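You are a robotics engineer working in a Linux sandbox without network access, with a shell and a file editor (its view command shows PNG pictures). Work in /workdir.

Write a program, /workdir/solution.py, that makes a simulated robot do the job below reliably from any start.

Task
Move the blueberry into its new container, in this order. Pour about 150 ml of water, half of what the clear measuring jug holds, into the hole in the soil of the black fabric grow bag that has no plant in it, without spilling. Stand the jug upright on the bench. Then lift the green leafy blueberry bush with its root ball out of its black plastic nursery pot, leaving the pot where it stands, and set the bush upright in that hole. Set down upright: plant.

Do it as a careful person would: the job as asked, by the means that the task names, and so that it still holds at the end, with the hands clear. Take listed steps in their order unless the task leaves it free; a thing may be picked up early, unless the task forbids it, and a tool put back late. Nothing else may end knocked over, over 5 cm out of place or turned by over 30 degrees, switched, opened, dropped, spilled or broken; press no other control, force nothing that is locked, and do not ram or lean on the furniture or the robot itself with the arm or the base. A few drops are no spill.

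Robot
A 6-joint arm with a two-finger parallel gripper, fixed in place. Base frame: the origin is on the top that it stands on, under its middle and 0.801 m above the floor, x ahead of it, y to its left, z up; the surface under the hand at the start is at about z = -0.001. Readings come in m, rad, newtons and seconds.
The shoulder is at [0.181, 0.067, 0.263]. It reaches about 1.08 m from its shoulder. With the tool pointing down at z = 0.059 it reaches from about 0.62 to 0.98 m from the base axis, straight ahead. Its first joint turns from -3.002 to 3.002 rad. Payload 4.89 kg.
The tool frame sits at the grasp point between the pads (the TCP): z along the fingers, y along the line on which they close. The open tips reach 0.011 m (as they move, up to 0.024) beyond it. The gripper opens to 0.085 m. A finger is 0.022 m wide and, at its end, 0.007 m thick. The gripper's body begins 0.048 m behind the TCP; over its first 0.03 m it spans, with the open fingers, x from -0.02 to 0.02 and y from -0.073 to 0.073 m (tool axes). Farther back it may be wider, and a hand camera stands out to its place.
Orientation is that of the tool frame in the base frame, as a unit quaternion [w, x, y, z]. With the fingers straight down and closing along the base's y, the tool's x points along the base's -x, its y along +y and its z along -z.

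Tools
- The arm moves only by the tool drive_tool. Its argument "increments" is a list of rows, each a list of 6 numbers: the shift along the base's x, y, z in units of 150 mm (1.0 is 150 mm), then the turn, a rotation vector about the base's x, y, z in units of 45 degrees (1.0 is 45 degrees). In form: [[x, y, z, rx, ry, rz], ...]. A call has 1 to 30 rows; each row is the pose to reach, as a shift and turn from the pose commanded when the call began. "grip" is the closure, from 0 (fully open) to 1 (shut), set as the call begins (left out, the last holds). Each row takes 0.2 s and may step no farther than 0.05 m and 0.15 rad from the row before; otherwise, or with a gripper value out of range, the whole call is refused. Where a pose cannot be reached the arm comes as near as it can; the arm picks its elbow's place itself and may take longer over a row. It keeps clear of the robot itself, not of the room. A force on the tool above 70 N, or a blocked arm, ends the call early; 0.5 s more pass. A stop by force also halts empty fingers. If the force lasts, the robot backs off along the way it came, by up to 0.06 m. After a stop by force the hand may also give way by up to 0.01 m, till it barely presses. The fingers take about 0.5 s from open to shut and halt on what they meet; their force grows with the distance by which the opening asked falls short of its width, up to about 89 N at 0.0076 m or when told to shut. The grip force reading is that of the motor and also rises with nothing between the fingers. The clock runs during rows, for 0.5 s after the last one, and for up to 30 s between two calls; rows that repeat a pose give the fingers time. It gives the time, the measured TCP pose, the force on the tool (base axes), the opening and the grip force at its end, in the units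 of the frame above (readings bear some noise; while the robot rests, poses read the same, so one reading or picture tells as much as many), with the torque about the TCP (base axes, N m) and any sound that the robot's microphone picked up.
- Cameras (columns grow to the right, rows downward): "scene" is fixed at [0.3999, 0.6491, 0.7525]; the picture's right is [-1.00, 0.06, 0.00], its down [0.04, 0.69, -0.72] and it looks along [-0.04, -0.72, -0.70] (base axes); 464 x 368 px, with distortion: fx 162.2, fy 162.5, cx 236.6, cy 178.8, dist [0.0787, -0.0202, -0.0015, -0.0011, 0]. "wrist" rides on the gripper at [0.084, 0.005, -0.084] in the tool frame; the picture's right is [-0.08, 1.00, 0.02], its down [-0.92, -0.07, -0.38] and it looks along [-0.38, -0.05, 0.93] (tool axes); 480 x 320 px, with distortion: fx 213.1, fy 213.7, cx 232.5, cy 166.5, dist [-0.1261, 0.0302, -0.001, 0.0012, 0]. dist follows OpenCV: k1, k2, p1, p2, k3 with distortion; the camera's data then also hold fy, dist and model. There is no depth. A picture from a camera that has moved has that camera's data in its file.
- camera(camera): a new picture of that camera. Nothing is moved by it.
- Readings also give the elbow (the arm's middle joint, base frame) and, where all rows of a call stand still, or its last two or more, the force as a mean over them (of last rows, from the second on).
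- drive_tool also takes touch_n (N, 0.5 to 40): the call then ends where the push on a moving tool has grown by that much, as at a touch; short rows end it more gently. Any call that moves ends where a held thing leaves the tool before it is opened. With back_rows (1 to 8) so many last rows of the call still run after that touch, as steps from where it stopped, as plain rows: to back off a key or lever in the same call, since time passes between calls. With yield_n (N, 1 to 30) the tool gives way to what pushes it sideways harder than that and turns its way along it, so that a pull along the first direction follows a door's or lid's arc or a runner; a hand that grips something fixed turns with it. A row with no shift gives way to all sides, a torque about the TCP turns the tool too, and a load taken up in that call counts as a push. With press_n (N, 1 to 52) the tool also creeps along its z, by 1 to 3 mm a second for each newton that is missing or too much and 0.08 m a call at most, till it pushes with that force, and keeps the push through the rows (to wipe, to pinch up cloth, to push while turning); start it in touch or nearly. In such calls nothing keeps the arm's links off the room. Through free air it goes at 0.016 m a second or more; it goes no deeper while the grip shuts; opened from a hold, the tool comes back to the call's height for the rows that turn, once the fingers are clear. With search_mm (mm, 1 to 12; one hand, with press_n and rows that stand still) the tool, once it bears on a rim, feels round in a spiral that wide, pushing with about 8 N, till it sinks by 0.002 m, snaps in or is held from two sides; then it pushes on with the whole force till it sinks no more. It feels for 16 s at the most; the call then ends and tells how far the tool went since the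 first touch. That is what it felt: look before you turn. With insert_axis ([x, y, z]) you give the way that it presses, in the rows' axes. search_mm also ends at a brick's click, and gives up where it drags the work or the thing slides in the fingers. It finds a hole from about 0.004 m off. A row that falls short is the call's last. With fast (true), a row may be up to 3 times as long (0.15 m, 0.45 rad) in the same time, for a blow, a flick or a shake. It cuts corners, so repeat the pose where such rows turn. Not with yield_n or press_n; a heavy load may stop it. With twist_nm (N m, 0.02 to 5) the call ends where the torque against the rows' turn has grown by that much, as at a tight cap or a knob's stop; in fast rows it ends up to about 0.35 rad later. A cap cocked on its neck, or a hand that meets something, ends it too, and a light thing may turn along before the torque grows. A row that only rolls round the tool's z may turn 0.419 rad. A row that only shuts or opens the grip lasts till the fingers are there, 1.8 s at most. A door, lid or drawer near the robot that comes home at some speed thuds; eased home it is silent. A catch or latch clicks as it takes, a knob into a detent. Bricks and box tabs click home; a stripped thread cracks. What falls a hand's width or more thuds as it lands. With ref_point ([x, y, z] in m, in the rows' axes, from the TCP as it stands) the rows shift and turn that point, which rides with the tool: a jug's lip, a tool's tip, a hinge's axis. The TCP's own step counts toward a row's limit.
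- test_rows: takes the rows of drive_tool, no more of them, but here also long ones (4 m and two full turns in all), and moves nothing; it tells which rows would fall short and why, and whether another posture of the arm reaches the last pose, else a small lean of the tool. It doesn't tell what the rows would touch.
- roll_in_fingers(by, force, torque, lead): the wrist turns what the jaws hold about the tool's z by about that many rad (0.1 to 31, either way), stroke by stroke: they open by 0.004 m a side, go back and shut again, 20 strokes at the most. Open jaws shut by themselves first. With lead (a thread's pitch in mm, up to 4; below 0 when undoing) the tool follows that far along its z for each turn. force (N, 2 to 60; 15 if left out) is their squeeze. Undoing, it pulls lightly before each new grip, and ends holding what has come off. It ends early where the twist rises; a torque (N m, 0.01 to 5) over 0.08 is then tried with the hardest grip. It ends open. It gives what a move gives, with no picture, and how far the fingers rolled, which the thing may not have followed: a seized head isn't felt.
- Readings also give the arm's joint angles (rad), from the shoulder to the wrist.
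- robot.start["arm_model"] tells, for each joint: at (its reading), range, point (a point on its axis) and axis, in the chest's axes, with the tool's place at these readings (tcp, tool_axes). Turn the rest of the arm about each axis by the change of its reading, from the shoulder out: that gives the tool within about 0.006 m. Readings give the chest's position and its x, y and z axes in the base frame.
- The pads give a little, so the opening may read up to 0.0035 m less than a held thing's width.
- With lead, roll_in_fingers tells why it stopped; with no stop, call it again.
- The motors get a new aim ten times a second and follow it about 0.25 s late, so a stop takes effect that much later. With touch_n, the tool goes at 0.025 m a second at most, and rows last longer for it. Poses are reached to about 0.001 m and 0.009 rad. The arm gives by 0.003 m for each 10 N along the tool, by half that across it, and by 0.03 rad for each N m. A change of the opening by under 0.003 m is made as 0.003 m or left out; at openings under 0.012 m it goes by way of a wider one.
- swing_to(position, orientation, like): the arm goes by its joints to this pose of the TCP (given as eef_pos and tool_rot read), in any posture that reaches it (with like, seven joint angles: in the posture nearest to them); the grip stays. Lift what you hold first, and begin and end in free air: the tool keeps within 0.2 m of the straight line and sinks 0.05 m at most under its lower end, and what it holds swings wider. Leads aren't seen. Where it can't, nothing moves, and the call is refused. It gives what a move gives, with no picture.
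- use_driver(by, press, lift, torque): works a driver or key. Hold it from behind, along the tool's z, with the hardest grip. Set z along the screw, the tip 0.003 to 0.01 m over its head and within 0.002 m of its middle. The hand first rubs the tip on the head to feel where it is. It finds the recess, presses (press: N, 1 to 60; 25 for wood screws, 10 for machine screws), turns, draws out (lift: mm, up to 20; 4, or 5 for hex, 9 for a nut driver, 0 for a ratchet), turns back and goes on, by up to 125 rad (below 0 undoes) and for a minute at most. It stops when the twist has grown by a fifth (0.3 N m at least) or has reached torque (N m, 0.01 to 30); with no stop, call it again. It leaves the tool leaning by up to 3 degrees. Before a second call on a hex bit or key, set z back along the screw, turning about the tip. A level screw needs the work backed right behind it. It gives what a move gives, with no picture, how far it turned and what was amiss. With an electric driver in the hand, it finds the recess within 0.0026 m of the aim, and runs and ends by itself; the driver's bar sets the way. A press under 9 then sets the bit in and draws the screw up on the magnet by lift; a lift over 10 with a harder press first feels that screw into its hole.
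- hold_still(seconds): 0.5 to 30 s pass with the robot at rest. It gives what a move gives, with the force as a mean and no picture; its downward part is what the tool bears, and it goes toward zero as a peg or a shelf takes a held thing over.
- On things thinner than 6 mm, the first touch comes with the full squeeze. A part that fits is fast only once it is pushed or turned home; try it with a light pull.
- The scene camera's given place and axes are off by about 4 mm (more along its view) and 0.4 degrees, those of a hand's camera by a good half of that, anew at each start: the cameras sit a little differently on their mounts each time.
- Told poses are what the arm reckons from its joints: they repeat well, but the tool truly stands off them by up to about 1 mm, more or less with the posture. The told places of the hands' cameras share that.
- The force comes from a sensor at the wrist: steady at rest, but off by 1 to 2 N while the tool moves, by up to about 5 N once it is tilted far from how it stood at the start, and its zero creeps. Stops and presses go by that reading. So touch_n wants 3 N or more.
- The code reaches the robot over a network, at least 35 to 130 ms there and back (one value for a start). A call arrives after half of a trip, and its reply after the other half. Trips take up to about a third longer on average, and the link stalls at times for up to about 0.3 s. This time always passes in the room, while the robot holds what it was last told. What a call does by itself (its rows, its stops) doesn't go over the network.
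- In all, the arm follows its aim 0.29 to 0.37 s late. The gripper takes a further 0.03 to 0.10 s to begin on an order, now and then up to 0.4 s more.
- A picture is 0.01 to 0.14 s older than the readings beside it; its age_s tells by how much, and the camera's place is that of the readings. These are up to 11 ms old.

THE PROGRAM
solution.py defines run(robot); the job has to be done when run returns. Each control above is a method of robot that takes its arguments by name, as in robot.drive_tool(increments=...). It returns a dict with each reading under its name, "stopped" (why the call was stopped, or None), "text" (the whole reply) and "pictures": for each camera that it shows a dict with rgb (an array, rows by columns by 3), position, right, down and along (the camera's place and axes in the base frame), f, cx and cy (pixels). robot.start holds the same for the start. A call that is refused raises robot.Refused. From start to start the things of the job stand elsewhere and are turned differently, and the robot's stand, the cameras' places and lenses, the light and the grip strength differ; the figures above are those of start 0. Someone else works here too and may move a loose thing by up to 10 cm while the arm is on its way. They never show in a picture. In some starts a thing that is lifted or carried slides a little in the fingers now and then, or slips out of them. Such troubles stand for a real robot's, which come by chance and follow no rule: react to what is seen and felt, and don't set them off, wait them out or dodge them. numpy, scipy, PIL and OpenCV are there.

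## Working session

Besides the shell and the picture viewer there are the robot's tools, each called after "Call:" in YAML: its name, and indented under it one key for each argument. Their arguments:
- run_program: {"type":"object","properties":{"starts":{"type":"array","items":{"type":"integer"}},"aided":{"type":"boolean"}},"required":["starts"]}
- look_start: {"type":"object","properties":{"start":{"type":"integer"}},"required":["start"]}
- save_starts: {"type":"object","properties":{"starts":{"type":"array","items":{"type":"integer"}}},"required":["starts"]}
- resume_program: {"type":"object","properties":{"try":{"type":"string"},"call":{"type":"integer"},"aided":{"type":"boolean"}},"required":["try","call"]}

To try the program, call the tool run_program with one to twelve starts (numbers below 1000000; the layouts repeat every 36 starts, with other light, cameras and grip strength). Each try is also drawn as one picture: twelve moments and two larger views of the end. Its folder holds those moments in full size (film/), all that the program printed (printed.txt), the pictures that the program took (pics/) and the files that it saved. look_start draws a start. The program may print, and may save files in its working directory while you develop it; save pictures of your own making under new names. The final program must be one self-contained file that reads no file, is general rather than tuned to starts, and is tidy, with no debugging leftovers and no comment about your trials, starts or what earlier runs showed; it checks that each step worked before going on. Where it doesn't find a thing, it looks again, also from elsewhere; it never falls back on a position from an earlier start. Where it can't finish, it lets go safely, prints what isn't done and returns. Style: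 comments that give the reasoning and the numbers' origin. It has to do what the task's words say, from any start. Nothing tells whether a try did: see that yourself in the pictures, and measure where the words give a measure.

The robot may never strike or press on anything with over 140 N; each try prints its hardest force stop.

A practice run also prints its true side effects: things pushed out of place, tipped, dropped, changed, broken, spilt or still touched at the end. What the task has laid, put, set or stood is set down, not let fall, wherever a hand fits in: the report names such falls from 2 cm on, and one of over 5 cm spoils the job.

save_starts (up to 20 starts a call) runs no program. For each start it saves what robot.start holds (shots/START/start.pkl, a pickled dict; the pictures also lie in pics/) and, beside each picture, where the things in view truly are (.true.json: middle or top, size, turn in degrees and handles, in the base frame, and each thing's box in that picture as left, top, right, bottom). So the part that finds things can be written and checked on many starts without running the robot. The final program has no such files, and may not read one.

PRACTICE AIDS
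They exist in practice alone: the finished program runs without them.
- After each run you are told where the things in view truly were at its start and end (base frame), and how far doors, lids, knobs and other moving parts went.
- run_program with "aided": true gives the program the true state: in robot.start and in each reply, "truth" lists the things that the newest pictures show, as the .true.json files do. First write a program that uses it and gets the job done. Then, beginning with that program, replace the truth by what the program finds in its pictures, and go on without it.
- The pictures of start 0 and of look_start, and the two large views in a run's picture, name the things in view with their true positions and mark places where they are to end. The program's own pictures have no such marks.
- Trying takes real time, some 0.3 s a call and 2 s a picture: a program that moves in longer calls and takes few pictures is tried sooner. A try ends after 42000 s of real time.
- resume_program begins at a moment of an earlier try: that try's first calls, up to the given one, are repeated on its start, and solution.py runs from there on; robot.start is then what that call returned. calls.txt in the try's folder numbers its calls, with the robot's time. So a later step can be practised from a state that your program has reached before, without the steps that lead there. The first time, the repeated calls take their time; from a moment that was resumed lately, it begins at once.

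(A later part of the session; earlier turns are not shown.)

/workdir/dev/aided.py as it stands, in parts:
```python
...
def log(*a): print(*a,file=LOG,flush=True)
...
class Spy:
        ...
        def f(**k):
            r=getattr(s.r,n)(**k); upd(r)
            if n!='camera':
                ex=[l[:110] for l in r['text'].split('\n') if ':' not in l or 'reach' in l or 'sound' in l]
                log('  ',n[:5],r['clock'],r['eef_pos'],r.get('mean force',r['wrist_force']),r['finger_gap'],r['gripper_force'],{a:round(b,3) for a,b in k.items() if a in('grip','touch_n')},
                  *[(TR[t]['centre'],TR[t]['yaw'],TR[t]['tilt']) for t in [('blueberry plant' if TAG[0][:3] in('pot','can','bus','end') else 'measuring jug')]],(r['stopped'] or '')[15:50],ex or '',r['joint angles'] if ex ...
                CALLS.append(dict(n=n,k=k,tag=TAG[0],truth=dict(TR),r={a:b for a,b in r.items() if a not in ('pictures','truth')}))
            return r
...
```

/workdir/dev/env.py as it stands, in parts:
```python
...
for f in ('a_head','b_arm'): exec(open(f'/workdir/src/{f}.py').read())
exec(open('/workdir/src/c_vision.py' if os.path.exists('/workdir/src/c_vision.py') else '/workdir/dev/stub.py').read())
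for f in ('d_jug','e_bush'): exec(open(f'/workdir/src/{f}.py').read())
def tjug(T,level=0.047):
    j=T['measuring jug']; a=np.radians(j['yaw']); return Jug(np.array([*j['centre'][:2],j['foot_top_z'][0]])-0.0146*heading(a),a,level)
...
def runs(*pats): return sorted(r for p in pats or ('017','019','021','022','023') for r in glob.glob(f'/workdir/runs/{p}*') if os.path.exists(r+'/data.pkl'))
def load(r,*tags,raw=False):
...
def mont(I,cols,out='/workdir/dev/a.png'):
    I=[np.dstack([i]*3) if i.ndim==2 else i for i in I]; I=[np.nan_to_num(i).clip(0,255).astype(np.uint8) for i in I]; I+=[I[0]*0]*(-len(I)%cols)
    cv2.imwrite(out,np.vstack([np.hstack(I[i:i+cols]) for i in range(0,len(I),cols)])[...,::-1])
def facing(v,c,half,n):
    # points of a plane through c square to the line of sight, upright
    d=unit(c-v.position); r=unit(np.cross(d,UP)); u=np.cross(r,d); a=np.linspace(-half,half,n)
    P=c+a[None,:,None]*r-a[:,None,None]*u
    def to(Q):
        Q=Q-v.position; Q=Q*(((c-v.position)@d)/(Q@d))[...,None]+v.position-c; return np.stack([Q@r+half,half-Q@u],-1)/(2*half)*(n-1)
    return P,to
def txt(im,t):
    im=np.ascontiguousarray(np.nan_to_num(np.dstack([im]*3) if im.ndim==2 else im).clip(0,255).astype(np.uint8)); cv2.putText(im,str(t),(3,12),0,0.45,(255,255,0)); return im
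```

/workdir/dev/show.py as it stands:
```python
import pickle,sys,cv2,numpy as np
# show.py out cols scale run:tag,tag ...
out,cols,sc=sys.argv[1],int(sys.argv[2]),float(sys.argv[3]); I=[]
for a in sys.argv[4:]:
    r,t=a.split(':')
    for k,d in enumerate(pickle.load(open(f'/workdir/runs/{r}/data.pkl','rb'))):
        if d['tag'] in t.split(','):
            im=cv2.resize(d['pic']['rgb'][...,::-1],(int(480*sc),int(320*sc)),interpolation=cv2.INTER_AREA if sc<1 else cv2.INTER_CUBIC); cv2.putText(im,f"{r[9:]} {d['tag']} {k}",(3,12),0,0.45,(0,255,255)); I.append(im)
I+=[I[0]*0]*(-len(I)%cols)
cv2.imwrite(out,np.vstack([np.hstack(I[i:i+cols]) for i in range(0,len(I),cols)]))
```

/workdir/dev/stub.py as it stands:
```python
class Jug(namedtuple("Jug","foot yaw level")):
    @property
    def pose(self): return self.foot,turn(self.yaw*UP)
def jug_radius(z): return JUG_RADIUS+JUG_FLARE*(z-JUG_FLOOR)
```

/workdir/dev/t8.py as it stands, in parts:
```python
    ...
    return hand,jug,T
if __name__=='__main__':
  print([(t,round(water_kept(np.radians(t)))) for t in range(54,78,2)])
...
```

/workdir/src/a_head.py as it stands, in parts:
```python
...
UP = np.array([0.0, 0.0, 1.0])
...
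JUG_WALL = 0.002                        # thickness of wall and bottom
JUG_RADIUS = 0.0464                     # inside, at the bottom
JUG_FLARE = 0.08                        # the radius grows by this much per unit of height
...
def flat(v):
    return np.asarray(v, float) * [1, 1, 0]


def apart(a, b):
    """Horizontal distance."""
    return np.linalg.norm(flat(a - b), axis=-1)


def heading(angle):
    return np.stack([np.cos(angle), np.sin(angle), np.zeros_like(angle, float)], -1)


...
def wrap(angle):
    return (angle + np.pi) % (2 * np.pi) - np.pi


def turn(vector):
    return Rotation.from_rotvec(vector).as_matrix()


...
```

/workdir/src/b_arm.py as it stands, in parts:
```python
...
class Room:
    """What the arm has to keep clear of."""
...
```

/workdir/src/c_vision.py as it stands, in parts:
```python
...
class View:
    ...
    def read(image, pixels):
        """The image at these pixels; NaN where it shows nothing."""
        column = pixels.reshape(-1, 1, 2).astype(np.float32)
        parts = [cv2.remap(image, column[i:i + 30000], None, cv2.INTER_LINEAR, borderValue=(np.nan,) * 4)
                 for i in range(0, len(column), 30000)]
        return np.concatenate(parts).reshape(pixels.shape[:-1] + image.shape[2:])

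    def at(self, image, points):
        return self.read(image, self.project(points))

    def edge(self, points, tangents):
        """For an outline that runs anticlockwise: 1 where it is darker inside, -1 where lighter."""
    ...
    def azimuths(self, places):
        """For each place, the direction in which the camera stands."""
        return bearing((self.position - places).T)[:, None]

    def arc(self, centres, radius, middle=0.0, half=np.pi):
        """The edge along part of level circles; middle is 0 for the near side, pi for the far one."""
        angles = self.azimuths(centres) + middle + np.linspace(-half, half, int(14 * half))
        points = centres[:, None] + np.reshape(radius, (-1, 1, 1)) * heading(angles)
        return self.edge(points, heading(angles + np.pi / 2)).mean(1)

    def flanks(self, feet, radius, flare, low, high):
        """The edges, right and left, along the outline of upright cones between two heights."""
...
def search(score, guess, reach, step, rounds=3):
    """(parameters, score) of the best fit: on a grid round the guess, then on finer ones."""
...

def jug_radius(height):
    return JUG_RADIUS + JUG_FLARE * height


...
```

```bash
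cd /workdir && for r in 019_start37 019_start47 019_start48 021_start52; do echo $r; grep -A12 POUR runs/$r/log.txt | cut -c1-150; done; python3 dev/show.py dev/a.png 4 0.9 019_start37:above,held 019_start47:above,held 021_start52:above,held 021_start56:above,held 021_start59:above,held 021_start60:above,held
```

```text
019_start37
POUR 67.79479873574057 -65.0
   drive 39.6 [0.9135, -0.0297, 0.1601] [-0.2, 0.7, -5.2] 0.0044 51.7 {} ([0.923, -0.079, 0.118], 177.0, 1)   
   drive 40.5 [0.9136, -0.0296, 0.1601] [0.25, 0.47, -5.1] 0.0044 52.8 {} ([0.923, -0.079, 0.118], 177.0, 1)   
   hold_ 41.6 [0.9136, -0.0296, 0.1601] [0.23, 0.49, -5.08] 0.0044 52.1 {} ([0.923, -0.079, 0.118], 177.0, 1)   
   drive 46.3 [0.597, -0.0911, 0.4009] [0.5, 0.5, -4.9] 0.0036 51.4 {} ([0.603, -0.141, 0.358], 169.0, 1)   
   drive 50.5 [0.2756, -0.2573, 0.4013] [0.0, 0.5, -4.9] 0.0032 50.0 {} ([0.277, -0.307, 0.352], 161.0, 1)   
   drive 55.3 [0.2812, -0.2572, 0.4037] [0.0, 0.7, -3.4] 0.0032 50.9 {} ([0.249, -0.301, 0.36], 159.0, 40)   
   drive 57.0 [0.2907, -0.2597, 0.394] [0.1, 0.6, -3.0] 0.0032 50.9 {} ([0.251, -0.302, 0.356], 157.0, 50)   
   drive 61.7 [0.3043, -0.2616, 0.3788] [0.6, 0.6, -2.5] 0.0032 50.7 {} ([0.255, -0.303, 0.344], 154.0, 59)   
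   drive 64.0 [0.3106, -0.2626, 0.3725] [1.0, 0.3, -2.7] 0.0032 50.8 {} ([0.258, -0.304, 0.341], 152.0, 63)   
   hold_ 68.5 [0.3106, -0.2626, 0.3726] [0.79, 0.41, -2.41] 0.0032 50.8 {} ([0.258, -0.304, 0.341], 152.0, 63)   
   drive 73.3 [0.2737, -0.2562, 0.4095] [0.5, 0.7, -3.2] 0.0032 51.2 {} ([0.251, -0.302, 0.357], 161.0, 23)   
   drive 76.6 [0.2755, -0.2567, 0.4016] [-0.3, 0.3, -4.4] 0.0032 50.6 {} ([0.277, -0.307, 0.343], 162.0, 1)   
019_start47
POUR 69.79479873574057 -65.0
   drive 41.6 [0.9149, 0.071, 0.157] [-0.7, 0.7, -3.9] 0.004 66.3 {} ([0.964, 0.082, 0.111], -91.0, 2)   
   drive 42.5 [0.9151, 0.071, 0.157] [-0.34, 0.44, -3.88] 0.004 65.9 {} ([0.964, 0.082, 0.111], -91.0, 2)   
   hold_ 43.5 [0.9151, 0.071, 0.157] [-0.25, 0.3, -3.79] 0.004 66.5 {} ([0.964, 0.082, 0.111], -91.0, 2)   
   drive 48.2 [0.5758, -0.0571, 0.3862] [-0.1, 0.0, -4.3] 0.0032 65.2 {} ([0.619, -0.084, 0.332], -141.0, 1)   
   drive 51.8 [0.2796, -0.2206, 0.3976] [-0.2, -0.7, -4.1] 0.0027 65.4 {} ([0.29, -0.271, 0.338], 171.0, 1)   
   drive 56.5 [0.2866, -0.2204, 0.3993] [-0.8, 0.4, -1.0] 0.0027 65.0 {} ([0.255, -0.271, 0.348], 168.0, 41)   
   drive 58.3 [0.2964, -0.2205, 0.3886] [-1.0, 0.2, 0.4] 0.0027 65.5 {} ([0.255, -0.27, 0.341], 167.0, 49)   
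   drive 63.2 [0.311, -0.2202, 0.373] [-1.0, 0.6, 1.1] 0.0027 65.9 {} ([0.261, -0.27, 0.336], 162.0, 61)   
   drive 65.4 [0.3186, -0.2202, 0.3664] [-1.2, 0.2, 1.0] 0.0027 65.3 {} ([0.265, -0.27, 0.334], 159.0, 66)   
   hold_ 70.0 [0.3186, -0.2202, 0.3665] [-1.12, 0.27, 1.35] 0.0027 65.2 {} ([0.265, -0.27, 0.334], 159.0, 66)   
   drive 74.6 [0.2783, -0.2207, 0.4064] [-0.1, -0.1, -1.1] 0.0027 64.9 {} ([0.26, -0.271, 0.347], 170.0, 25)   
   drive 78.0 [0.2799, -0.2208, 0.3978] [0.0, -0.1, -2.6] 0.0027 65.2 {} ([0.292, -0.271, 0.337], 171.0, 3)   
019_start48
POUR 70.79479873574059 65.0
   drive 43.8 [0.771, 0.1998, 0.1628] [0.8, -0.1, -5.1] 0.0044 24.5 {} ([0.816, 0.176, 0.121], 77.0, 1)   
   drive 44.8 [0.7711, 0.1998, 0.1629] [0.45, 0.11, -4.98] 0.0044 24.5 {} ([0.816, 0.176, 0.121], 77.0, 1)   
   hold_ 46.0 [0.7711, 0.1997, 0.1629] [0.49, 0.08, -4.98] 0.0044 24.7 {} ([0.816, 0.176, 0.121], 77.0, 1)   
   drive 50.9 [0.6545, -0.0284, 0.378] [0.3, -0.5, -5.1] 0.0044 23.9 {} ([0.683, 0.013, 0.336], 160.0, 1)   
   drive 55.7 [0.5595, -0.2426, 0.4036] [0.1, -0.2, -4.6] 0.0032 22.8 {} ([0.511, -0.232, 0.358], -83.0, 1)   
   drive 58.3 [0.5621, -0.2919, 0.4038] [0.2, 0.3, -5.0] 0.0032 23.0 {} ([0.515, -0.307, 0.359], -51.0, 1)   
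   drive 63.1 [0.5582, -0.2854, 0.4052] [-0.1, 1.0, -3.9] 0.0032 22.8 {} ([0.527, -0.329, 0.365], -49.0, 41)   
   drive 64.9 [0.553, -0.2766, 0.3935] [0.2, 1.1, -3.6] 0.0032 22.1 {} ([0.526, -0.327, 0.359], -46.0, 52)   
   drive 69.7 [0.545, -0.263, 0.3779] [0.9, 1.1, -3.9] 0.0032 23.7 {} ([0.521, -0.319, 0.349], -42.0, 62)   
   drive 72.2 [0.5412, -0.2564, 0.3708] [0.5, 1.4, -3.0] 0.0032 22.8 {} ([0.518, -0.315, 0.345], -39.0, 68)   
   hold_ 76.8 [0.5412, -0.2563, 0.3708] [0.5, 1.3, -2.6] 0.0032 23.0 {} ([0.518, -0.315, 0.346], -38.0, 68)   
   drive 81.6 [0.562, -0.2921, 0.4122] [-0.2, 0.3, -3.4] 0.0032 23.0 {} ([0.526, -0.327, 0.363], -51.0, 23)   
021_start52
POUR 64.79479873574057 -65.0
   drive 40.8 [0.7915, 0.0798, 0.1616] [0.2, 0.2, -6.0] 0.0048 23.8 {} ([0.804, 0.032, 0.119], -179.0, 1)   
   drive 41.8 [0.7915, 0.0798, 0.1617] [0.08, 0.26, -5.99] 0.0048 24.2 {} ([0.804, 0.032, 0.119], -179.0, 1)   
   hold_ 42.9 [0.7915, 0.0798, 0.1617] [0.09, 0.24, -5.98] 0.0048 24.2 {} ([0.804, 0.032, 0.119], -179.0, 1)   
   drive 48.0 [0.5112, -0.0134, 0.4026] [0.3, 0.3, -5.8] 0.0048 23.9 {} ([0.522, -0.063, 0.36], 179.0, 1)   
   drive 51.8 [0.2413, -0.1938, 0.4029] [0.0, 0.2, -5.6] 0.0048 24.1 {} ([0.251, -0.244, 0.36], 178.0, 1)   
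   drive 56.6 [0.2454, -0.1938, 0.4067] [-1.3, 1.9, -5.9] 0.0048 23.9 {} ([0.227, -0.244, 0.367], 177.0, 38)   
   drive 58.5 [0.2536, -0.1937, 0.398] [-1.6, 2.1, -5.8] 0.0048 24.2 {} ([0.229, -0.244, 0.363], 177.0, 48)   
   drive 63.3 [0.2693, -0.1931, 0.3819] [-2.6, 2.8, -5.6] 0.0048 23.8 {} ([0.237, -0.243, 0.353], 176.0, 61)   
   drive 64.9 [0.2728, -0.1937, 0.3784] [-2.9, 3.1, -5.2] 0.0048 24.0 {} ([0.239, -0.244, 0.351], 176.0, 64)   
   hold_ 69.5 [0.2728, -0.1936, 0.3785] [-3.04, 3.08, -5.01] 0.0048 23.8 {} ([0.239, -0.244, 0.351], 176.0, 64)   
   drive 74.3 [0.2391, -0.1938, 0.4121] [-0.5, 0.9, -5.1] 0.0048 23.9 {} ([0.229, -0.244, 0.37], 177.0, 26)   
   drive 77.7 [0.241, -0.1939, 0.4028] [0.1, -0.1, -5.0] 0.0048 23.8 {} ([0.251, -0.244, 0.36], 177.0, 1)   
```

View /workdir/dev/a.png

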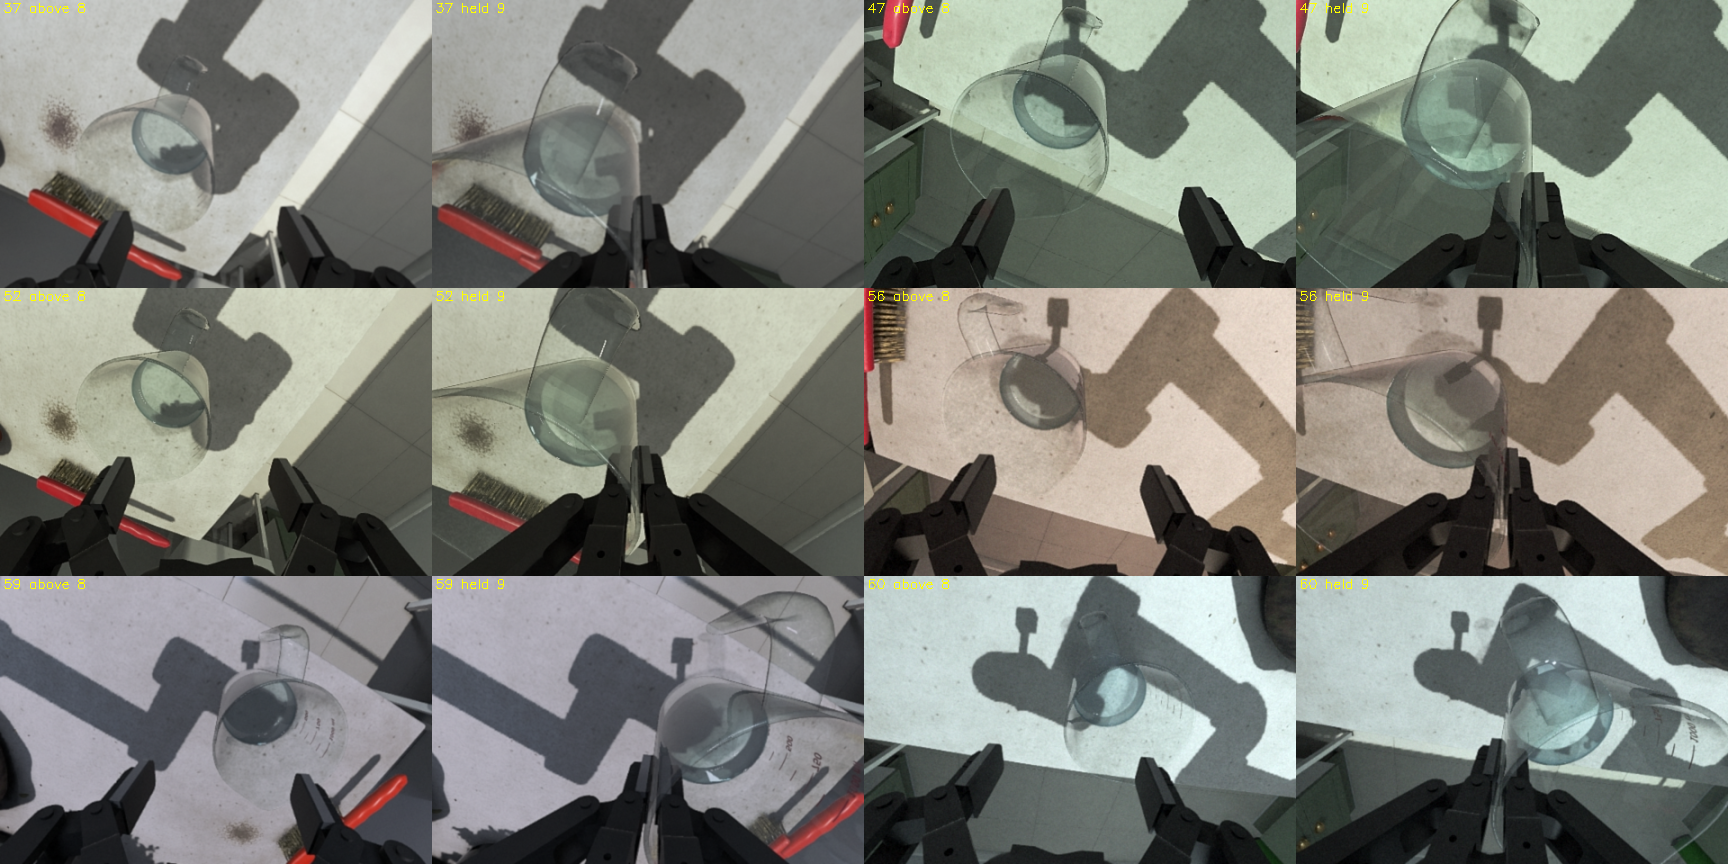

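```bash
cd /workdir && cat > dev/t16.py <<'E'
import re,glob
for r in sorted(glob.glob('runs/01[2-9]*/log.txt')+glob.glob('runs/021*/log.txt')):
    L=open(r).read().split('\n'); i=[k for k,l in enumerate(L) if l.startswith('POUR')]
    if not i: continue
    o=[]; t=float(L[i[-1]].split()[1]); mt=0
    for l in L[i[-1]-1:]:
        m=re.search(r'\[\S+ \S+ (\S+)\] \[.*?\] (\S+) (\S+) (\{.*\}) \(\[\S+ \S+ (\S+)\], \S+ (\d+)\)',l)
        if not m: continue
        if o and m[4]!='{}': break
        mt=max(mt,int(m[6]))
        if int(m[6])<6: o.append((round((float(m[1])-float(m[5]))*1000),round(float(m[2])*1e4),round(float(m[3]))))
    u=[a for a,b in zip(o,[(0,0,0)]+o) if abs(a[0]-b[0])>1 or a[1]!=b[1]]
    print(r[5:-8],'sag %.1f'%(t-mt),u)
E
python3 dev/t16.py
```

```text
017_start0 sag 0.8 [(42, 44, 86), (43, 37, 85), (49, 32, 84)]
017_start10 sag 0.8 [(42, 43, 21)]
017_start3 sag -0.2 [(42, 48, 57)]
019_start37 sag 4.8 [(42, 44, 52), (43, 36, 51), (49, 32, 50), (59, 32, 51), (70, 29, 51)]
019_start38 sag 0.8 [(43, 43, 56)]
019_start40 sag 0.8 [(42, 49, 63), (40, 49, 62)]
019_start41 sag -0.2 [(41, 49, 66), (48, 32, 64), (55, 32, 64)]
019_start42 sag 0.8 [(42, 48, 85), (48, 43, 86), (53, 32, 83)]
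019_start43 sag 0.8 [(42, 40, 76)]
019_start44 sag -0.2 [(42, 47, 56), (43, 43, 55), (44, 36, 55), (46, 32, 54), (49, 32, 54)]
019_start45 sag 0.8 [(42, 47, 20), (45, 32, 18), (50, 32, 18), (55, 32, 17)]
019_start46 sag 0.8 [(42, 44, 85)]
019_start47 sag 3.8 [(42, 44, 67), (46, 40, 66), (54, 32, 65), (60, 27, 65), (66, 27, 65), (69, 27, 65)]
019_start48 sag 2.8 [(42, 44, 25), (46, 32, 23), (49, 32, 23), (53, 32, 23), (55, 32, 23)]
019_start49 sag 0.8 [(42, 45, 68)]
021_start42 sag 0.8 [(42, 48, 85), (43, 40, 84), (47, 32, 83)]
021_start50 sag 0.8 [(42, 43, 58)]
021_start51 sag 0.8 [(40, 44, 80)]
021_start52 sag 0.8 [(42, 48, 24)]
021_start53 sag 0.8 [(42, 40, 22)]
021_start54 sag 0.8 [(42, 43, 43)]
021_start55 sag 0.8 [(42, 44, 38), (43, 40, 39)]
021_start56 sag -0.2 [(41, 44, 40), (43, 36, 39), (45, 32, 39), (56, 32, 39)]
021_start57 sag -0.2 [(42, 44, 71), (42, 31, 69)]
021_start58 sag 0.8 [(42, 48, 92), (42, 45, 91), (43, 32, 89)]
021_start59 sag 0.8 [(42, 47, 94)]
021_start60 sag 0.8 [(42, 44, 40), (43, 37, 38), (56, 33, 38), (62, 33, 38), (69, 33, 37)]
```

```bash
cd /workdir && python3 - <<'E'
s=open('src/c_vision.py').read()
a=s.index('def jug_radius')
s=s[:a]+'''def bench_spots(room, step):
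    """A grid over all that the arm could reach."""
    x, y = np.mgrid[-0.4:1.25:step, -1.2:1.2:step].reshape(2, -1)
    return np.column_stack([x, y, np.full(len(x), room.bench)])[np.abs(np.hypot(x, y) - 0.75) < 0.5]


def ring(radius, height=0.0, count=16):
    return radius * heading(np.arange(count) * 2 * np.pi / count) + height * UP


def peaks(spots, scores, spacing, count):
    """The best spots, no two of them nearer than spacing."""
    scores, found = np.nan_to_num(scores, nan=-np.inf), []
    while len(found) < count and scores.max() > -1e9:
        found.append(spots[np.argmax(scores)])
        scores[apart(spots, found[-1]) < spacing] = -np.inf
    return found


def average(values, axis, least=0.5):
    """The mean of what was seen; NaN where that is less than this share."""
    seen = np.isfinite(values)
    share = seen.mean(axis)
    return np.where(share >= least, np.where(seen, values, 0).mean(axis) / np.maximum(share, 1e-9), np.nan)


# ---------------------------------------------------------------- finding the jug

def jug_radius(height):
    return JUG_RADIUS + JUG_FLARE * height


class Jug(namedtuple("Jug", "foot yaw level")):
    @property
    def pose(self):
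        return self.foot, turn(self.yaw * UP)

    @property
    def water(self):
        return 1e6 * np.pi * (jug_radius(self.level) ** 3 - JUG_RADIUS ** 3) / (3 * JUG_FLARE)


def jug_outline(view, feet, level):
    """How well the wall, the water's far edge and the bottom's near edge fit a jug at each foot."""
    outside = JUG_RADIUS + JUG_WALL
    surface = feet + np.reshape(level, (-1, 1)) * UP
    return (view.flanks(feet, outside, JUG_FLARE, 0.01, 0.12).mean(0)
            + view.arc(surface, jug_radius(level), np.pi, 1.4)
            + 0.5 * view.arc(feet, outside, 0.0, 1.1)) / 2.5


def spot_jug(views, room, level):
    """Where the jug may stand, the likeliest first: its water is a teal disc on the pale bench."""
    spots = bench_spots(room, 0.015)
    disc, around = np.vstack([ring(0.02, 0.015, 4), ring(0.035, 0.015, 8)]), ring(0.08)
    tints = []
    for view in views:
        teal = np.where(view.light < -1.5, 0, view.colour @ np.float32([-1, 0.5, 0.5]))
        inside, outside = (view.at(teal, spots[:, None] + part) for part in (disc, around))
        # Water tints by about 0.1; paint and print do so far more.
        tints.append(average(0.12 - np.abs(inside - 0.12), 1) - average(np.minimum(np.abs(outside), 0.1), 1))
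    fits = [search(lambda feet: np.mean([jug_outline(view, feet, level) for view in views], 0),
                   spot, [0.02, 0.02, 0], 0.004, rounds=1)
            for spot in peaks(spots, np.nansum(np.maximum(tints, -0.02), 0), 0.05, 12)]
    return sorted(fits, key=lambda fit: -fit[1])


def handle_outline(view, foot, yaws):
    """How well the two sides of the handle's upright bar, of oval section, fit each yaw."""
    out, across = heading(yaws), heading(yaws + np.pi / 2)
    sides = []
    bar = foot + HANDLE[0] * out
    right = heading(view.azimuths(bar)[:, 0] + np.pi / 2)
    half = np.hypot(HANDLE[1] * np.sum(right * out, 1), HANDLE[2] * np.sum(right * across, 1))[:, None]
    rise = np.linspace(0.04, 0.115, 12)[:, None] * UP
    sides = [view.edge((bar + side * half * right)[:, None] + rise, side * UP).mean(1) for side in (1, -1)]
    return (np.min(sides, 0) + np.mean(sides, 0)) / 2

HANDLE=[0.0925,0.0075,0.013]

def fit_jug(views, guess):
    """(jug, score) from pictures taken round it."""
    def score(some):
        return lambda p: np.mean([jug_outline(view, p[:, :3], p[:, 3]) for view in some], 0)

    fit, quality = search(score(views), [*guess, 0.036], [0.027, 0.027, 0.009, 0.027], 0.003)
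    # Bottom and level show most sharply from the side, and in one picture their errors cancel.
    lowest = min(views, key=lambda view: view.position[2])
    fit = search(score([lowest]), fit, [0, 0, 0.005, 0.006], 0.001)[0]
    yaws = np.radians(np.arange(0, 360, 0.5))
    handle = np.mean([ndimage.maximum_filter1d(handle_outline(view, fit[:3], yaws), 5, mode="wrap")
                      for view in views], 0)
    handle = ndimage.gaussian_filter1d(handle, 2, mode="wrap")
    global DBG; DBG=handle
    return Jug(fit[:3], yaws[np.argmax(handle)], fit[3]), quality
'''
open('src/c_vision.py','w').write(s)
E
cat > dev/t17.py <<'E'
exec(open('/workdir/dev/env.py').read())
for r in runs():
    S=load(r,'start','survey'); j=tjug(S[-1].T); t=time.time(); c=spot_jug(S,Room(),0.04); t=time.time()-t
    print(r[-7:],'%.1fs'%t,'%3.0f'%(apart(c[0][0],j.foot)*1000),np.round([c[0][1],max(s for p,s in c if apart(p,j.foot)>0.04)],2),end=' ')
    for tag in ('jug','jug2'):
        V=load(r,tag)[:4]; j=tjug(V[0].T); t=time.time(); f,q=fit_jug(V,flat(j.foot)+[0.01,-0.012,-0.004]); t=time.time()-t
        far=np.abs(wrap(np.radians(np.arange(0,360,0.5))-j.yaw))>0.2
        print('|',((f.foot-j.foot)*1000).round().astype(int),'%.0f° %.0fml q%.2f h %.2f/%.2f'%(np.degrees(wrap(f.yaw-j.yaw)),f.water,q,DBG.max(),DBG[far].max()),end=' ')
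    print('%.1fs'%t)
E
python3 dev/t17.py
```

```text
_start0 0.3s   2 [0.23 0.05] | [0 0 0] -14° 309ml q0.36 h 0.06/0.06 | [0 0 0] -102° 228ml q0.29 h 0.06/0.06 3.2s
start10 0.3s   4 [0.39 0.07] | [ 0 -1 -1] 85° 300ml q0.50 h 0.17/0.17 | [0 0 1] 2° 202ml q0.48 h 0.16/0.05 2.5s
_start3 0.2s   3 [0.53 0.04] | [1 0 1] -0° 302ml q0.46 h 0.21/0.08 | [0 1 2] -1° 214ml q0.46 h 0.19/0.09 1.9s
start37 0.2s   4 [0.35 0.03] | [1 0 3] -7° 283ml q0.36 h 0.08/0.05 | [0 0 0] 16° 244ml q0.39 h 0.07/0.07 2.5s
start38 0.2s   4 [0.45 0.06] | [0 0 1] 13° 289ml q0.55 h 0.12/0.12 | [0 0 1] 6° 167ml q0.51 h 0.08/0.05 2.3s
start40 0.2s   8 [0.34 0.05] | [-4 -1  4] -1° 288ml q0.41 h 0.12/0.05 | [-3 -1  3] -1° 195ml q0.39 h 0.14/0.06 2.4s
start41 0.2s   7 [0.4  0.05] | [-1  1  1] -1° 296ml q0.36 h 0.10/0.07 | [0 0 0] 38° 148ml q0.34 h 0.11/0.11 2.4s
start42 0.2s   9 [0.19 0.07] | [ 0 -2 -1] 138° 296ml q0.38 h 0.10/0.10 | [-1 -1 -2] -2° 195ml q0.39 h 0.15/0.11 2.3s
start43 0.2s   1 [0.42 0.11] | [ 2  2 -4] -10° 336ml q0.36 h 0.09/0.06 | [3 2 0] 121° 177ml q0.34 h 0.06/0.06 2.4s
start44 0.2s   4 [0.14 0.05] | [ 0 -1 -1] -1° 302ml q0.35 h 0.08/0.08 | [-2  0  2] -2° 158ml q0.41 h 0.11/0.06 2.5s
start45 0.2s   5 [0.36 0.1 ] | [-2  1  1] 0° 292ml q0.55 h 0.14/0.06 | [-2  2  2] 0° 131ml q0.54 h 0.17/0.07 2.5s
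start46 0.2s   3 [0.4  0.07] | [0 0 1] 2° 297ml q0.43 h 0.07/0.06 | [1 0 1] 2° 181ml q0.44 h 0.08/0.07 2.6s
start47 0.2s   7 [0.4  0.12] | [0 1 0] -2° 301ml q0.34 h 0.09/0.08 | [ 1  1 -1] -3° 197ml q0.34 h 0.10/0.07 2.5s
start48 0.2s   3 [0.35 0.05] | [0 0 2] 2° 292ml q0.54 h 0.16/0.06 | [ 0 -1  2] 2° 164ml q0.51 h 0.10/0.06 2.4s
start49 0.2s   4 [0.24 0.07] | [0 0 1] 0° 295ml q0.43 h 0.16/0.06 | [0 0 1] -0° 207ml q0.42 h 0.18/0.07 2.5s
start42 0.2s   9 [0.19 0.07] | [-1 -1  0] -2° 290ml q0.41 h 0.10/0.09 | [-1 -1 -1] -2° 179ml q0.42 h 0.16/0.12 2.5s
start50 0.2s   6 [0.34 0.06] | [-2  0 -5] 1° 339ml q0.42 h 0.10/0.07 | [-2  0  1] 1° 217ml q0.42 h 0.08/0.07 2.6s
start51 0.2s   6 [0.36 0.07] | [ 0  0 -1] 0° 300ml q0.40 h 0.20/0.05 | [ 0  0 -1] 2° 215ml q0.43 h 0.14/0.05 2.4s
start52 0.2s   4 [0.46 0.07] | [ 0 -2  0] -15° 302ml q0.38 h 0.10/0.10 | [ 0 -1  0] -7° 233ml q0.36 h 0.06/0.06 2.5s
start53 0.2s   3 [0.35 0.07] | [-1  0  3] 1° 291ml q0.52 h 0.15/0.05 | [-1  0  3] -1° 155ml q0.50 h 0.14/0.05 2.4s
start54 0.2s   2 [0.4  0.04] | [1 0 2] -2° 298ml q0.44 h 0.09/0.05 | [0 0 1] -4° 229ml q0.44 h 0.08/0.06 2.4s
start55 0.2s   3 [0.44 0.06] | [ 0 -1  0] -20° 296ml q0.47 h 0.12/0.12 | [0 0 0] 0° 178ml q0.45 h 0.15/0.06 2.4s
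start56 0.2s   3 [0.42 0.06] | [1 0 1] -2° 297ml q0.34 h 0.08/0.05 | [-2  0 -2] 0° 226ml q0.32 h 0.17/0.05 2.4s
start57 0.2s   2 [0.38 0.06] | [-1  0 -1] -3° 310ml q0.31 h 0.12/0.05 | [0 0 0] -2° 189ml q0.32 h 0.15/0.05 2.3s
start58 0.2s   4 [0.34 0.07] | [-1 -1  2] 0° 296ml q0.46 h 0.26/0.05 | [-2  0 -4] -2° 226ml q0.47 h 0.14/0.05 2.4s
start59 0.2s   2 [0.39 0.08] | [ 0 -1  1] -26° 300ml q0.38 h 0.11/0.11 | [1 0 2] -3° 221ml q0.36 h 0.08/0.06 2.5s
start60 0.2s   1 [0.25 0.08] | [0 0 1] -1° 297ml q0.39 h 0.17/0.06 | [-1  1  2] 0° 133ml q0.39 h 0.20/0.05 2.7s
```

```bash
cd /workdir && cat > dev/t18.py <<'E'
exec(open('/workdir/dev/env.py').read())
I=[]
for r in ('017_start0','019_start38','019_start42','019_start43','021_start55'):
    V=load('/workdir/runs/'+r,'jug')[:4]; j=tjug(V[0].T)
    for v in V:
        P,to=facing(v,j.foot+0.085*UP+0.025*heading(j.yaw),0.115,340); L=v.at(v.light,P); im=txt(128+900*(L-cv2.medianBlur(((np.nan_to_num(L,nan=-3)+2)*110).clip(0,255).astype(np.uint8),41)/110+2),r[-2:])
        for q in to(j.foot+0.0925*heading(j.yaw)+np.linspace(0.04,0.115,5)[:,None]*UP): cv2.circle(im,tuple(q.round().astype(int)),1,(255,0,255),-1)
        I.append(im)
mont(I,4)
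E
python3 dev/t18.py
```

```text
(no output)
```

View /workdir/dev/a.png

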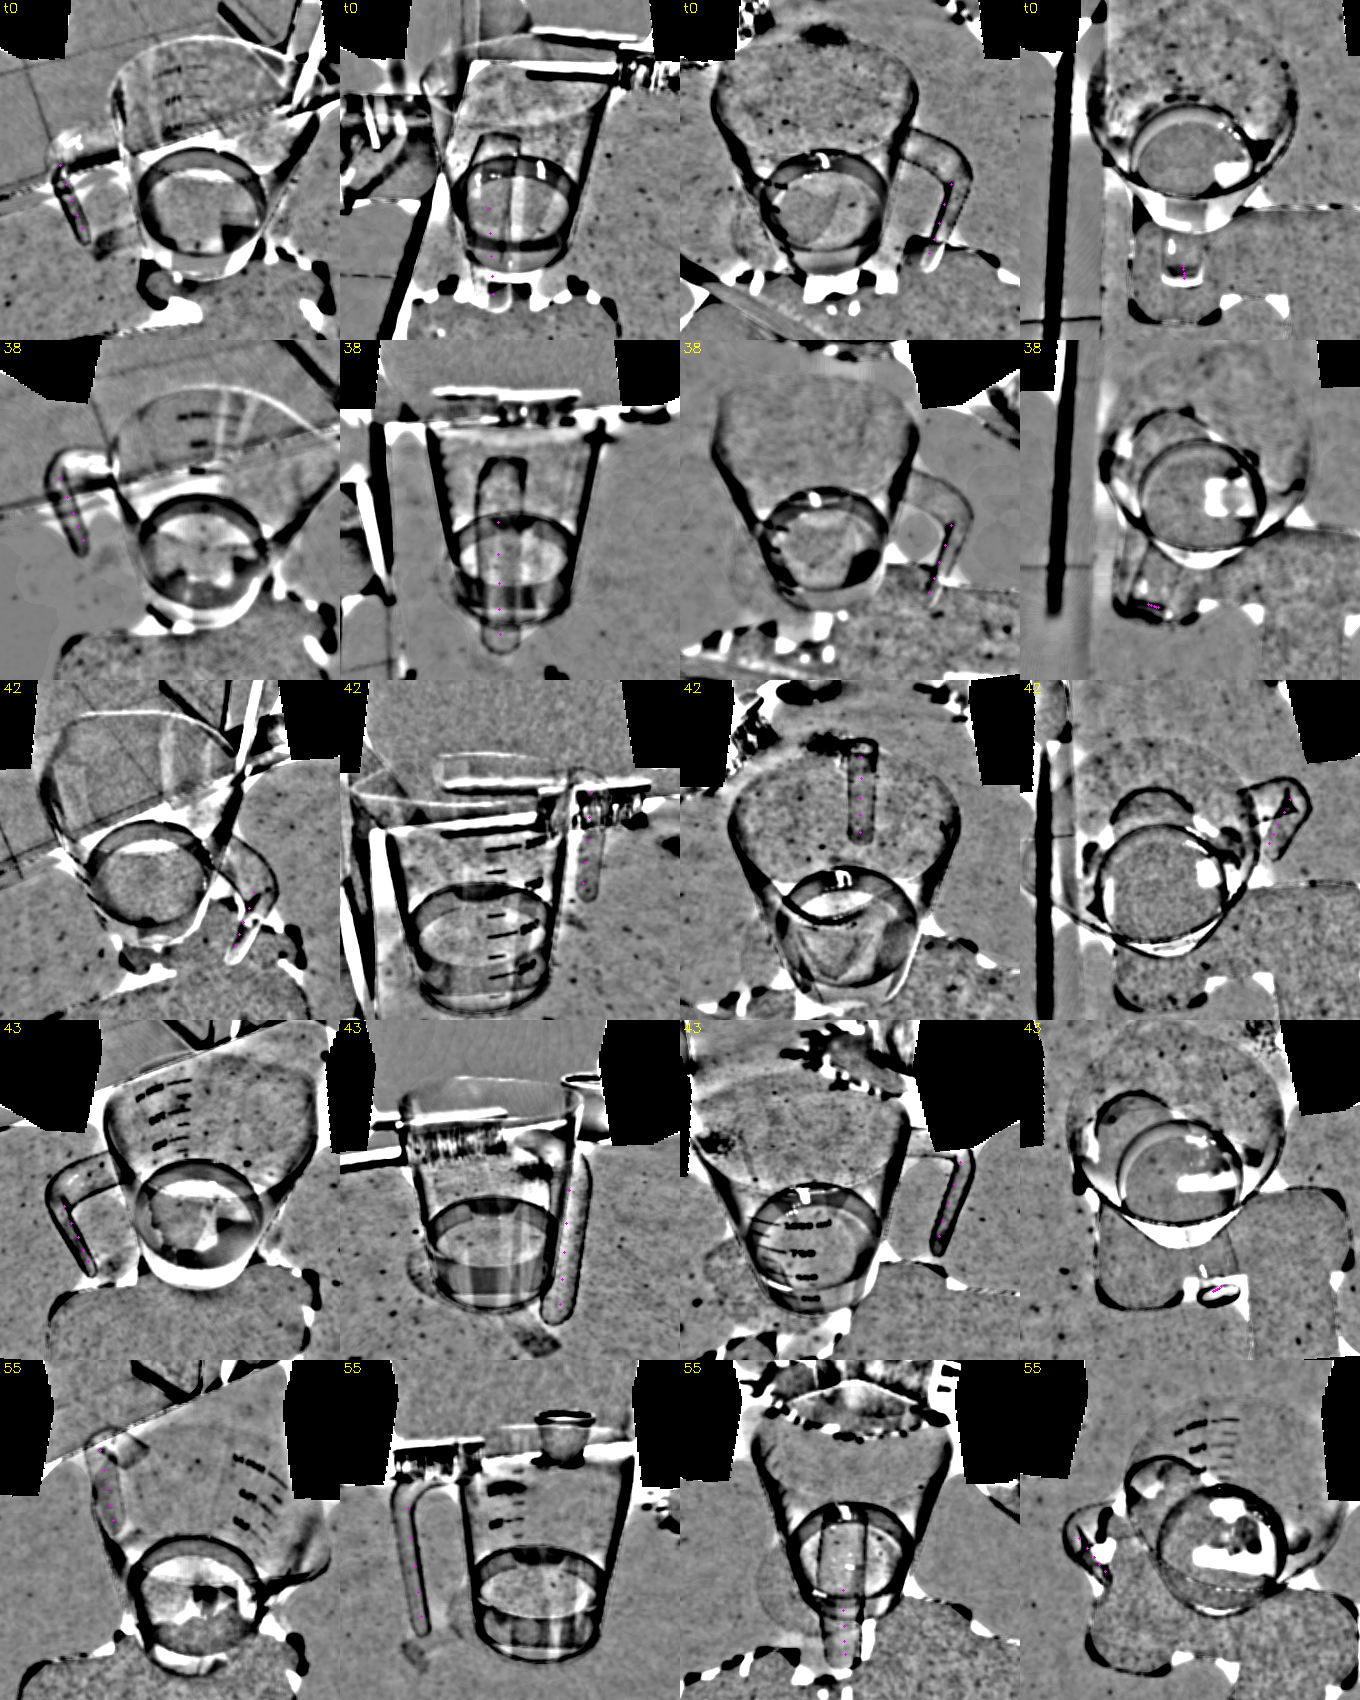

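```bash
cd /workdir && cat > dev/t19.py <<'E'
exec(open('/workdir/dev/env.py').read())
from scipy.optimize import minimize
def ho(view,foot,yaws,H):
    H=np.array(H)/1000
    s=np.r_[0,np.cumsum(np.linalg.norm(np.diff(H[:,:2],axis=0),axis=1))]
    r,z,thick,wide=(np.interp(np.linspace(0,s[-1],26),s,c)[:,None] for c in H.T)
    out,across=heading(yaws)[:,None],heading(yaws+np.pi/2)[:,None]
    c=foot+r*out+z*UP; t=np.gradient(c,axis=1); t/=np.linalg.norm(t,axis=2,keepdims=True); n=np.cross(across,t)
    w=np.cross(c-view.position,t); a,b=thick*np.sum(w*n,2,keepdims=True),wide*np.sum(w*across,2,keepdims=True)
    o=(a*thick*n+b*wide*across)/np.hypot(a,b)
    return np.array([view.edge(c+k*o,k*t) for k in (1,-1)])
def data():
    D=[]
    for r in runs():
        for tag in ('jug','jug2'):
            V=load(r,tag)[:4]; j=tjug(V[0].T)
            p=search(lambda p:np.mean([jug_outline(v,p[:,:3],p[:,3]) for v in V],0),[*j.foot,0.03],[0.004,0.004,0,0.02],0.002)[0]; D.append((V,p[:3],j.yaw,r[-7:]+tag))
    return D
if __name__=='__main__':
    D=data()
    H=np.array([[90,38,5,10],[94,80,5,11],[96,115,5,12],[93,125,5,12],[84,130,5,12],[64,130,5,12]],float)
    def f(H): return np.mean([np.mean([ho(v,p,y+np.radians([-1,0,1]),H).mean((0,2)) for v in V],0).max() for V,p,y,n in D[::2]])
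    b=f(H)
    for st in (2,2,1,1,0.5,0.5):
        for i,k in product(range(6),range(4)):
            if (i,k) in ((0,1),(1,1),(5,0)): continue
            for sg in (1,-1):
                G=H.copy(); G[i,k]+=sg*st; c=f(G)
                if c>b: b,H=c,G; break
        print(b,H.tolist())
E
time python3 dev/t19.py
```

```text
0.2102808654281401 [[92.0, 38.0, 3.0, 12.0], [96.0, 80.0, 7.0, 13.0], [98.0, 117.0, 5.0, 12.0], [93.0, 125.0, 7.0, 12.0], [84.0, 130.0, 7.0, 12.0], [64.0, 130.0, 7.0, 12.0]]
0.22560248259416935 [[94.0, 38.0, 5.0, 12.0], [96.0, 80.0, 7.0, 13.0], [98.0, 115.0, 5.0, 12.0], [93.0, 125.0, 7.0, 12.0], [84.0, 130.0, 7.0, 12.0], [64.0, 130.0, 7.0, 12.0]]
0.2457295471595724 [[94.0, 38.0, 6.0, 12.0], [96.0, 80.0, 6.0, 12.0], [97.0, 115.0, 6.0, 12.0], [92.0, 125.0, 7.0, 12.0], [85.0, 130.0, 7.0, 12.0], [64.0, 131.0, 7.0, 12.0]]
0.24634578432178925 [[94.0, 38.0, 7.0, 12.0], [96.0, 80.0, 6.0, 12.0], [97.0, 116.0, 6.0, 12.0], [92.0, 125.0, 7.0, 12.0], [85.0, 130.0, 7.0, 12.0], [64.0, 131.0, 7.0, 12.0]]
0.24917446894826656 [[94.5, 38.0, 6.5, 12.5], [96.0, 80.0, 6.0, 12.0], [97.0, 116.0, 6.5, 12.0], [92.0, 125.0, 6.5, 11.5], [85.5, 130.0, 7.5, 12.0], [64.0, 130.5, 7.5, 12.0]]
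0.24979589223646712 [[94.5, 38.0, 6.5, 12.5], [96.0, 80.0, 6.0, 12.0], [97.0, 115.5, 6.5, 12.0], [92.0, 125.0, 6.5, 11.5], [85.0, 130.0, 7.5, 12.0], [64.0, 130.0, 8.0, 12.0]]
real	0m15.634s
user	0m14.937s
sys	0m0.828s
```

```bash
cd /workdir && cat > dev/t20.py <<'E'
s=open('/workdir/dev/t19.py').read(); exec(s[:s.index("if __name__")])
H=[[94.5,38,6.5,12],[97,116,6.5,12],[92.5,125,6.5,12],[85,130,6.5,12],[64,130.5,6.5,12]]
Y=np.radians(np.arange(0,360,0.5))
for GRAIN in (0.015,0.008,0.004):
    D=data(); R={}
    for V,p,y,n in D:
        E=np.array([ho(v,p,Y,H) for v in V]) # view,side,yaw,pt
        m=E.mean(3)
        for name,h in dict(mean=m.mean(1),mix=(m.mean(1)+m.min(1))/2,mn=m.min(1),pt=(E.min(1)+E.mean(1)).mean(2)/2).items():
            h=ndimage.gaussian_filter1d(ndimage.maximum_filter1d(h,3,axis=1,mode='wrap').mean(0),1,mode='wrap'); far=np.abs(wrap(Y-y))>0.08
            R.setdefault(name,[]).append((h[~far].max()/h[far].max(),h[~far].max(),h[far].max(),np.degrees(wrap(Y[h.argmax()]-y))))
    for k,v in R.items(): v=np.array(v); print(GRAIN,k,np.sort(v[:,0])[:5],np.median(v[:,0]).round(2),v[:,1].min().round(2),v[:,2].max().round(2),np.abs(v[:,3]).max().round(1))
E
time python3 dev/t20.py
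```

```text
0.015 mean [1.207 1.553 1.707 1.707 2.055] 3.98 0.11 0.15 1.5
0.015 mix [0.853 1.294 1.946 2.095 2.13 ] 5.17 0.09 0.12 17.0
0.015 mn [0.457 0.782 1.636 2.105 2.712] 6.61 0.04 0.1 32.5
0.015 pt [0.949 1.361 1.762 2.054 2.412] 6.83 0.06 0.1 17.0
0.008 mean [1.157 1.605 1.674 1.679 2.004] 3.93 0.12 0.16 1.5
0.008 mix [0.81  1.265 1.99  2.054 2.058] 4.77 0.09 0.13 17.0
0.008 mn [0.436 0.733 1.633 2.242 2.62 ] 5.93 0.04 0.1 32.5
0.008 pt [0.893 1.354 1.865 2.01  2.283] 7.06 0.06 0.11 17.0
0.004 mean [1.135 1.624 1.657 1.666 1.978] 3.76 0.12 0.16 1.5
0.004 mix [0.792 1.25  1.996 2.01  2.032] 4.55 0.09 0.14 17.0
0.004 mn [0.425 0.711 1.613 2.293 2.624] 5.37 0.04 0.11 32.5
0.004 pt [0.869 1.355 1.902 1.989 2.209] 6.85 0.06 0.11 17.0
real	0m22.019s
user	0m20.774s
sys	0m1.432s
```

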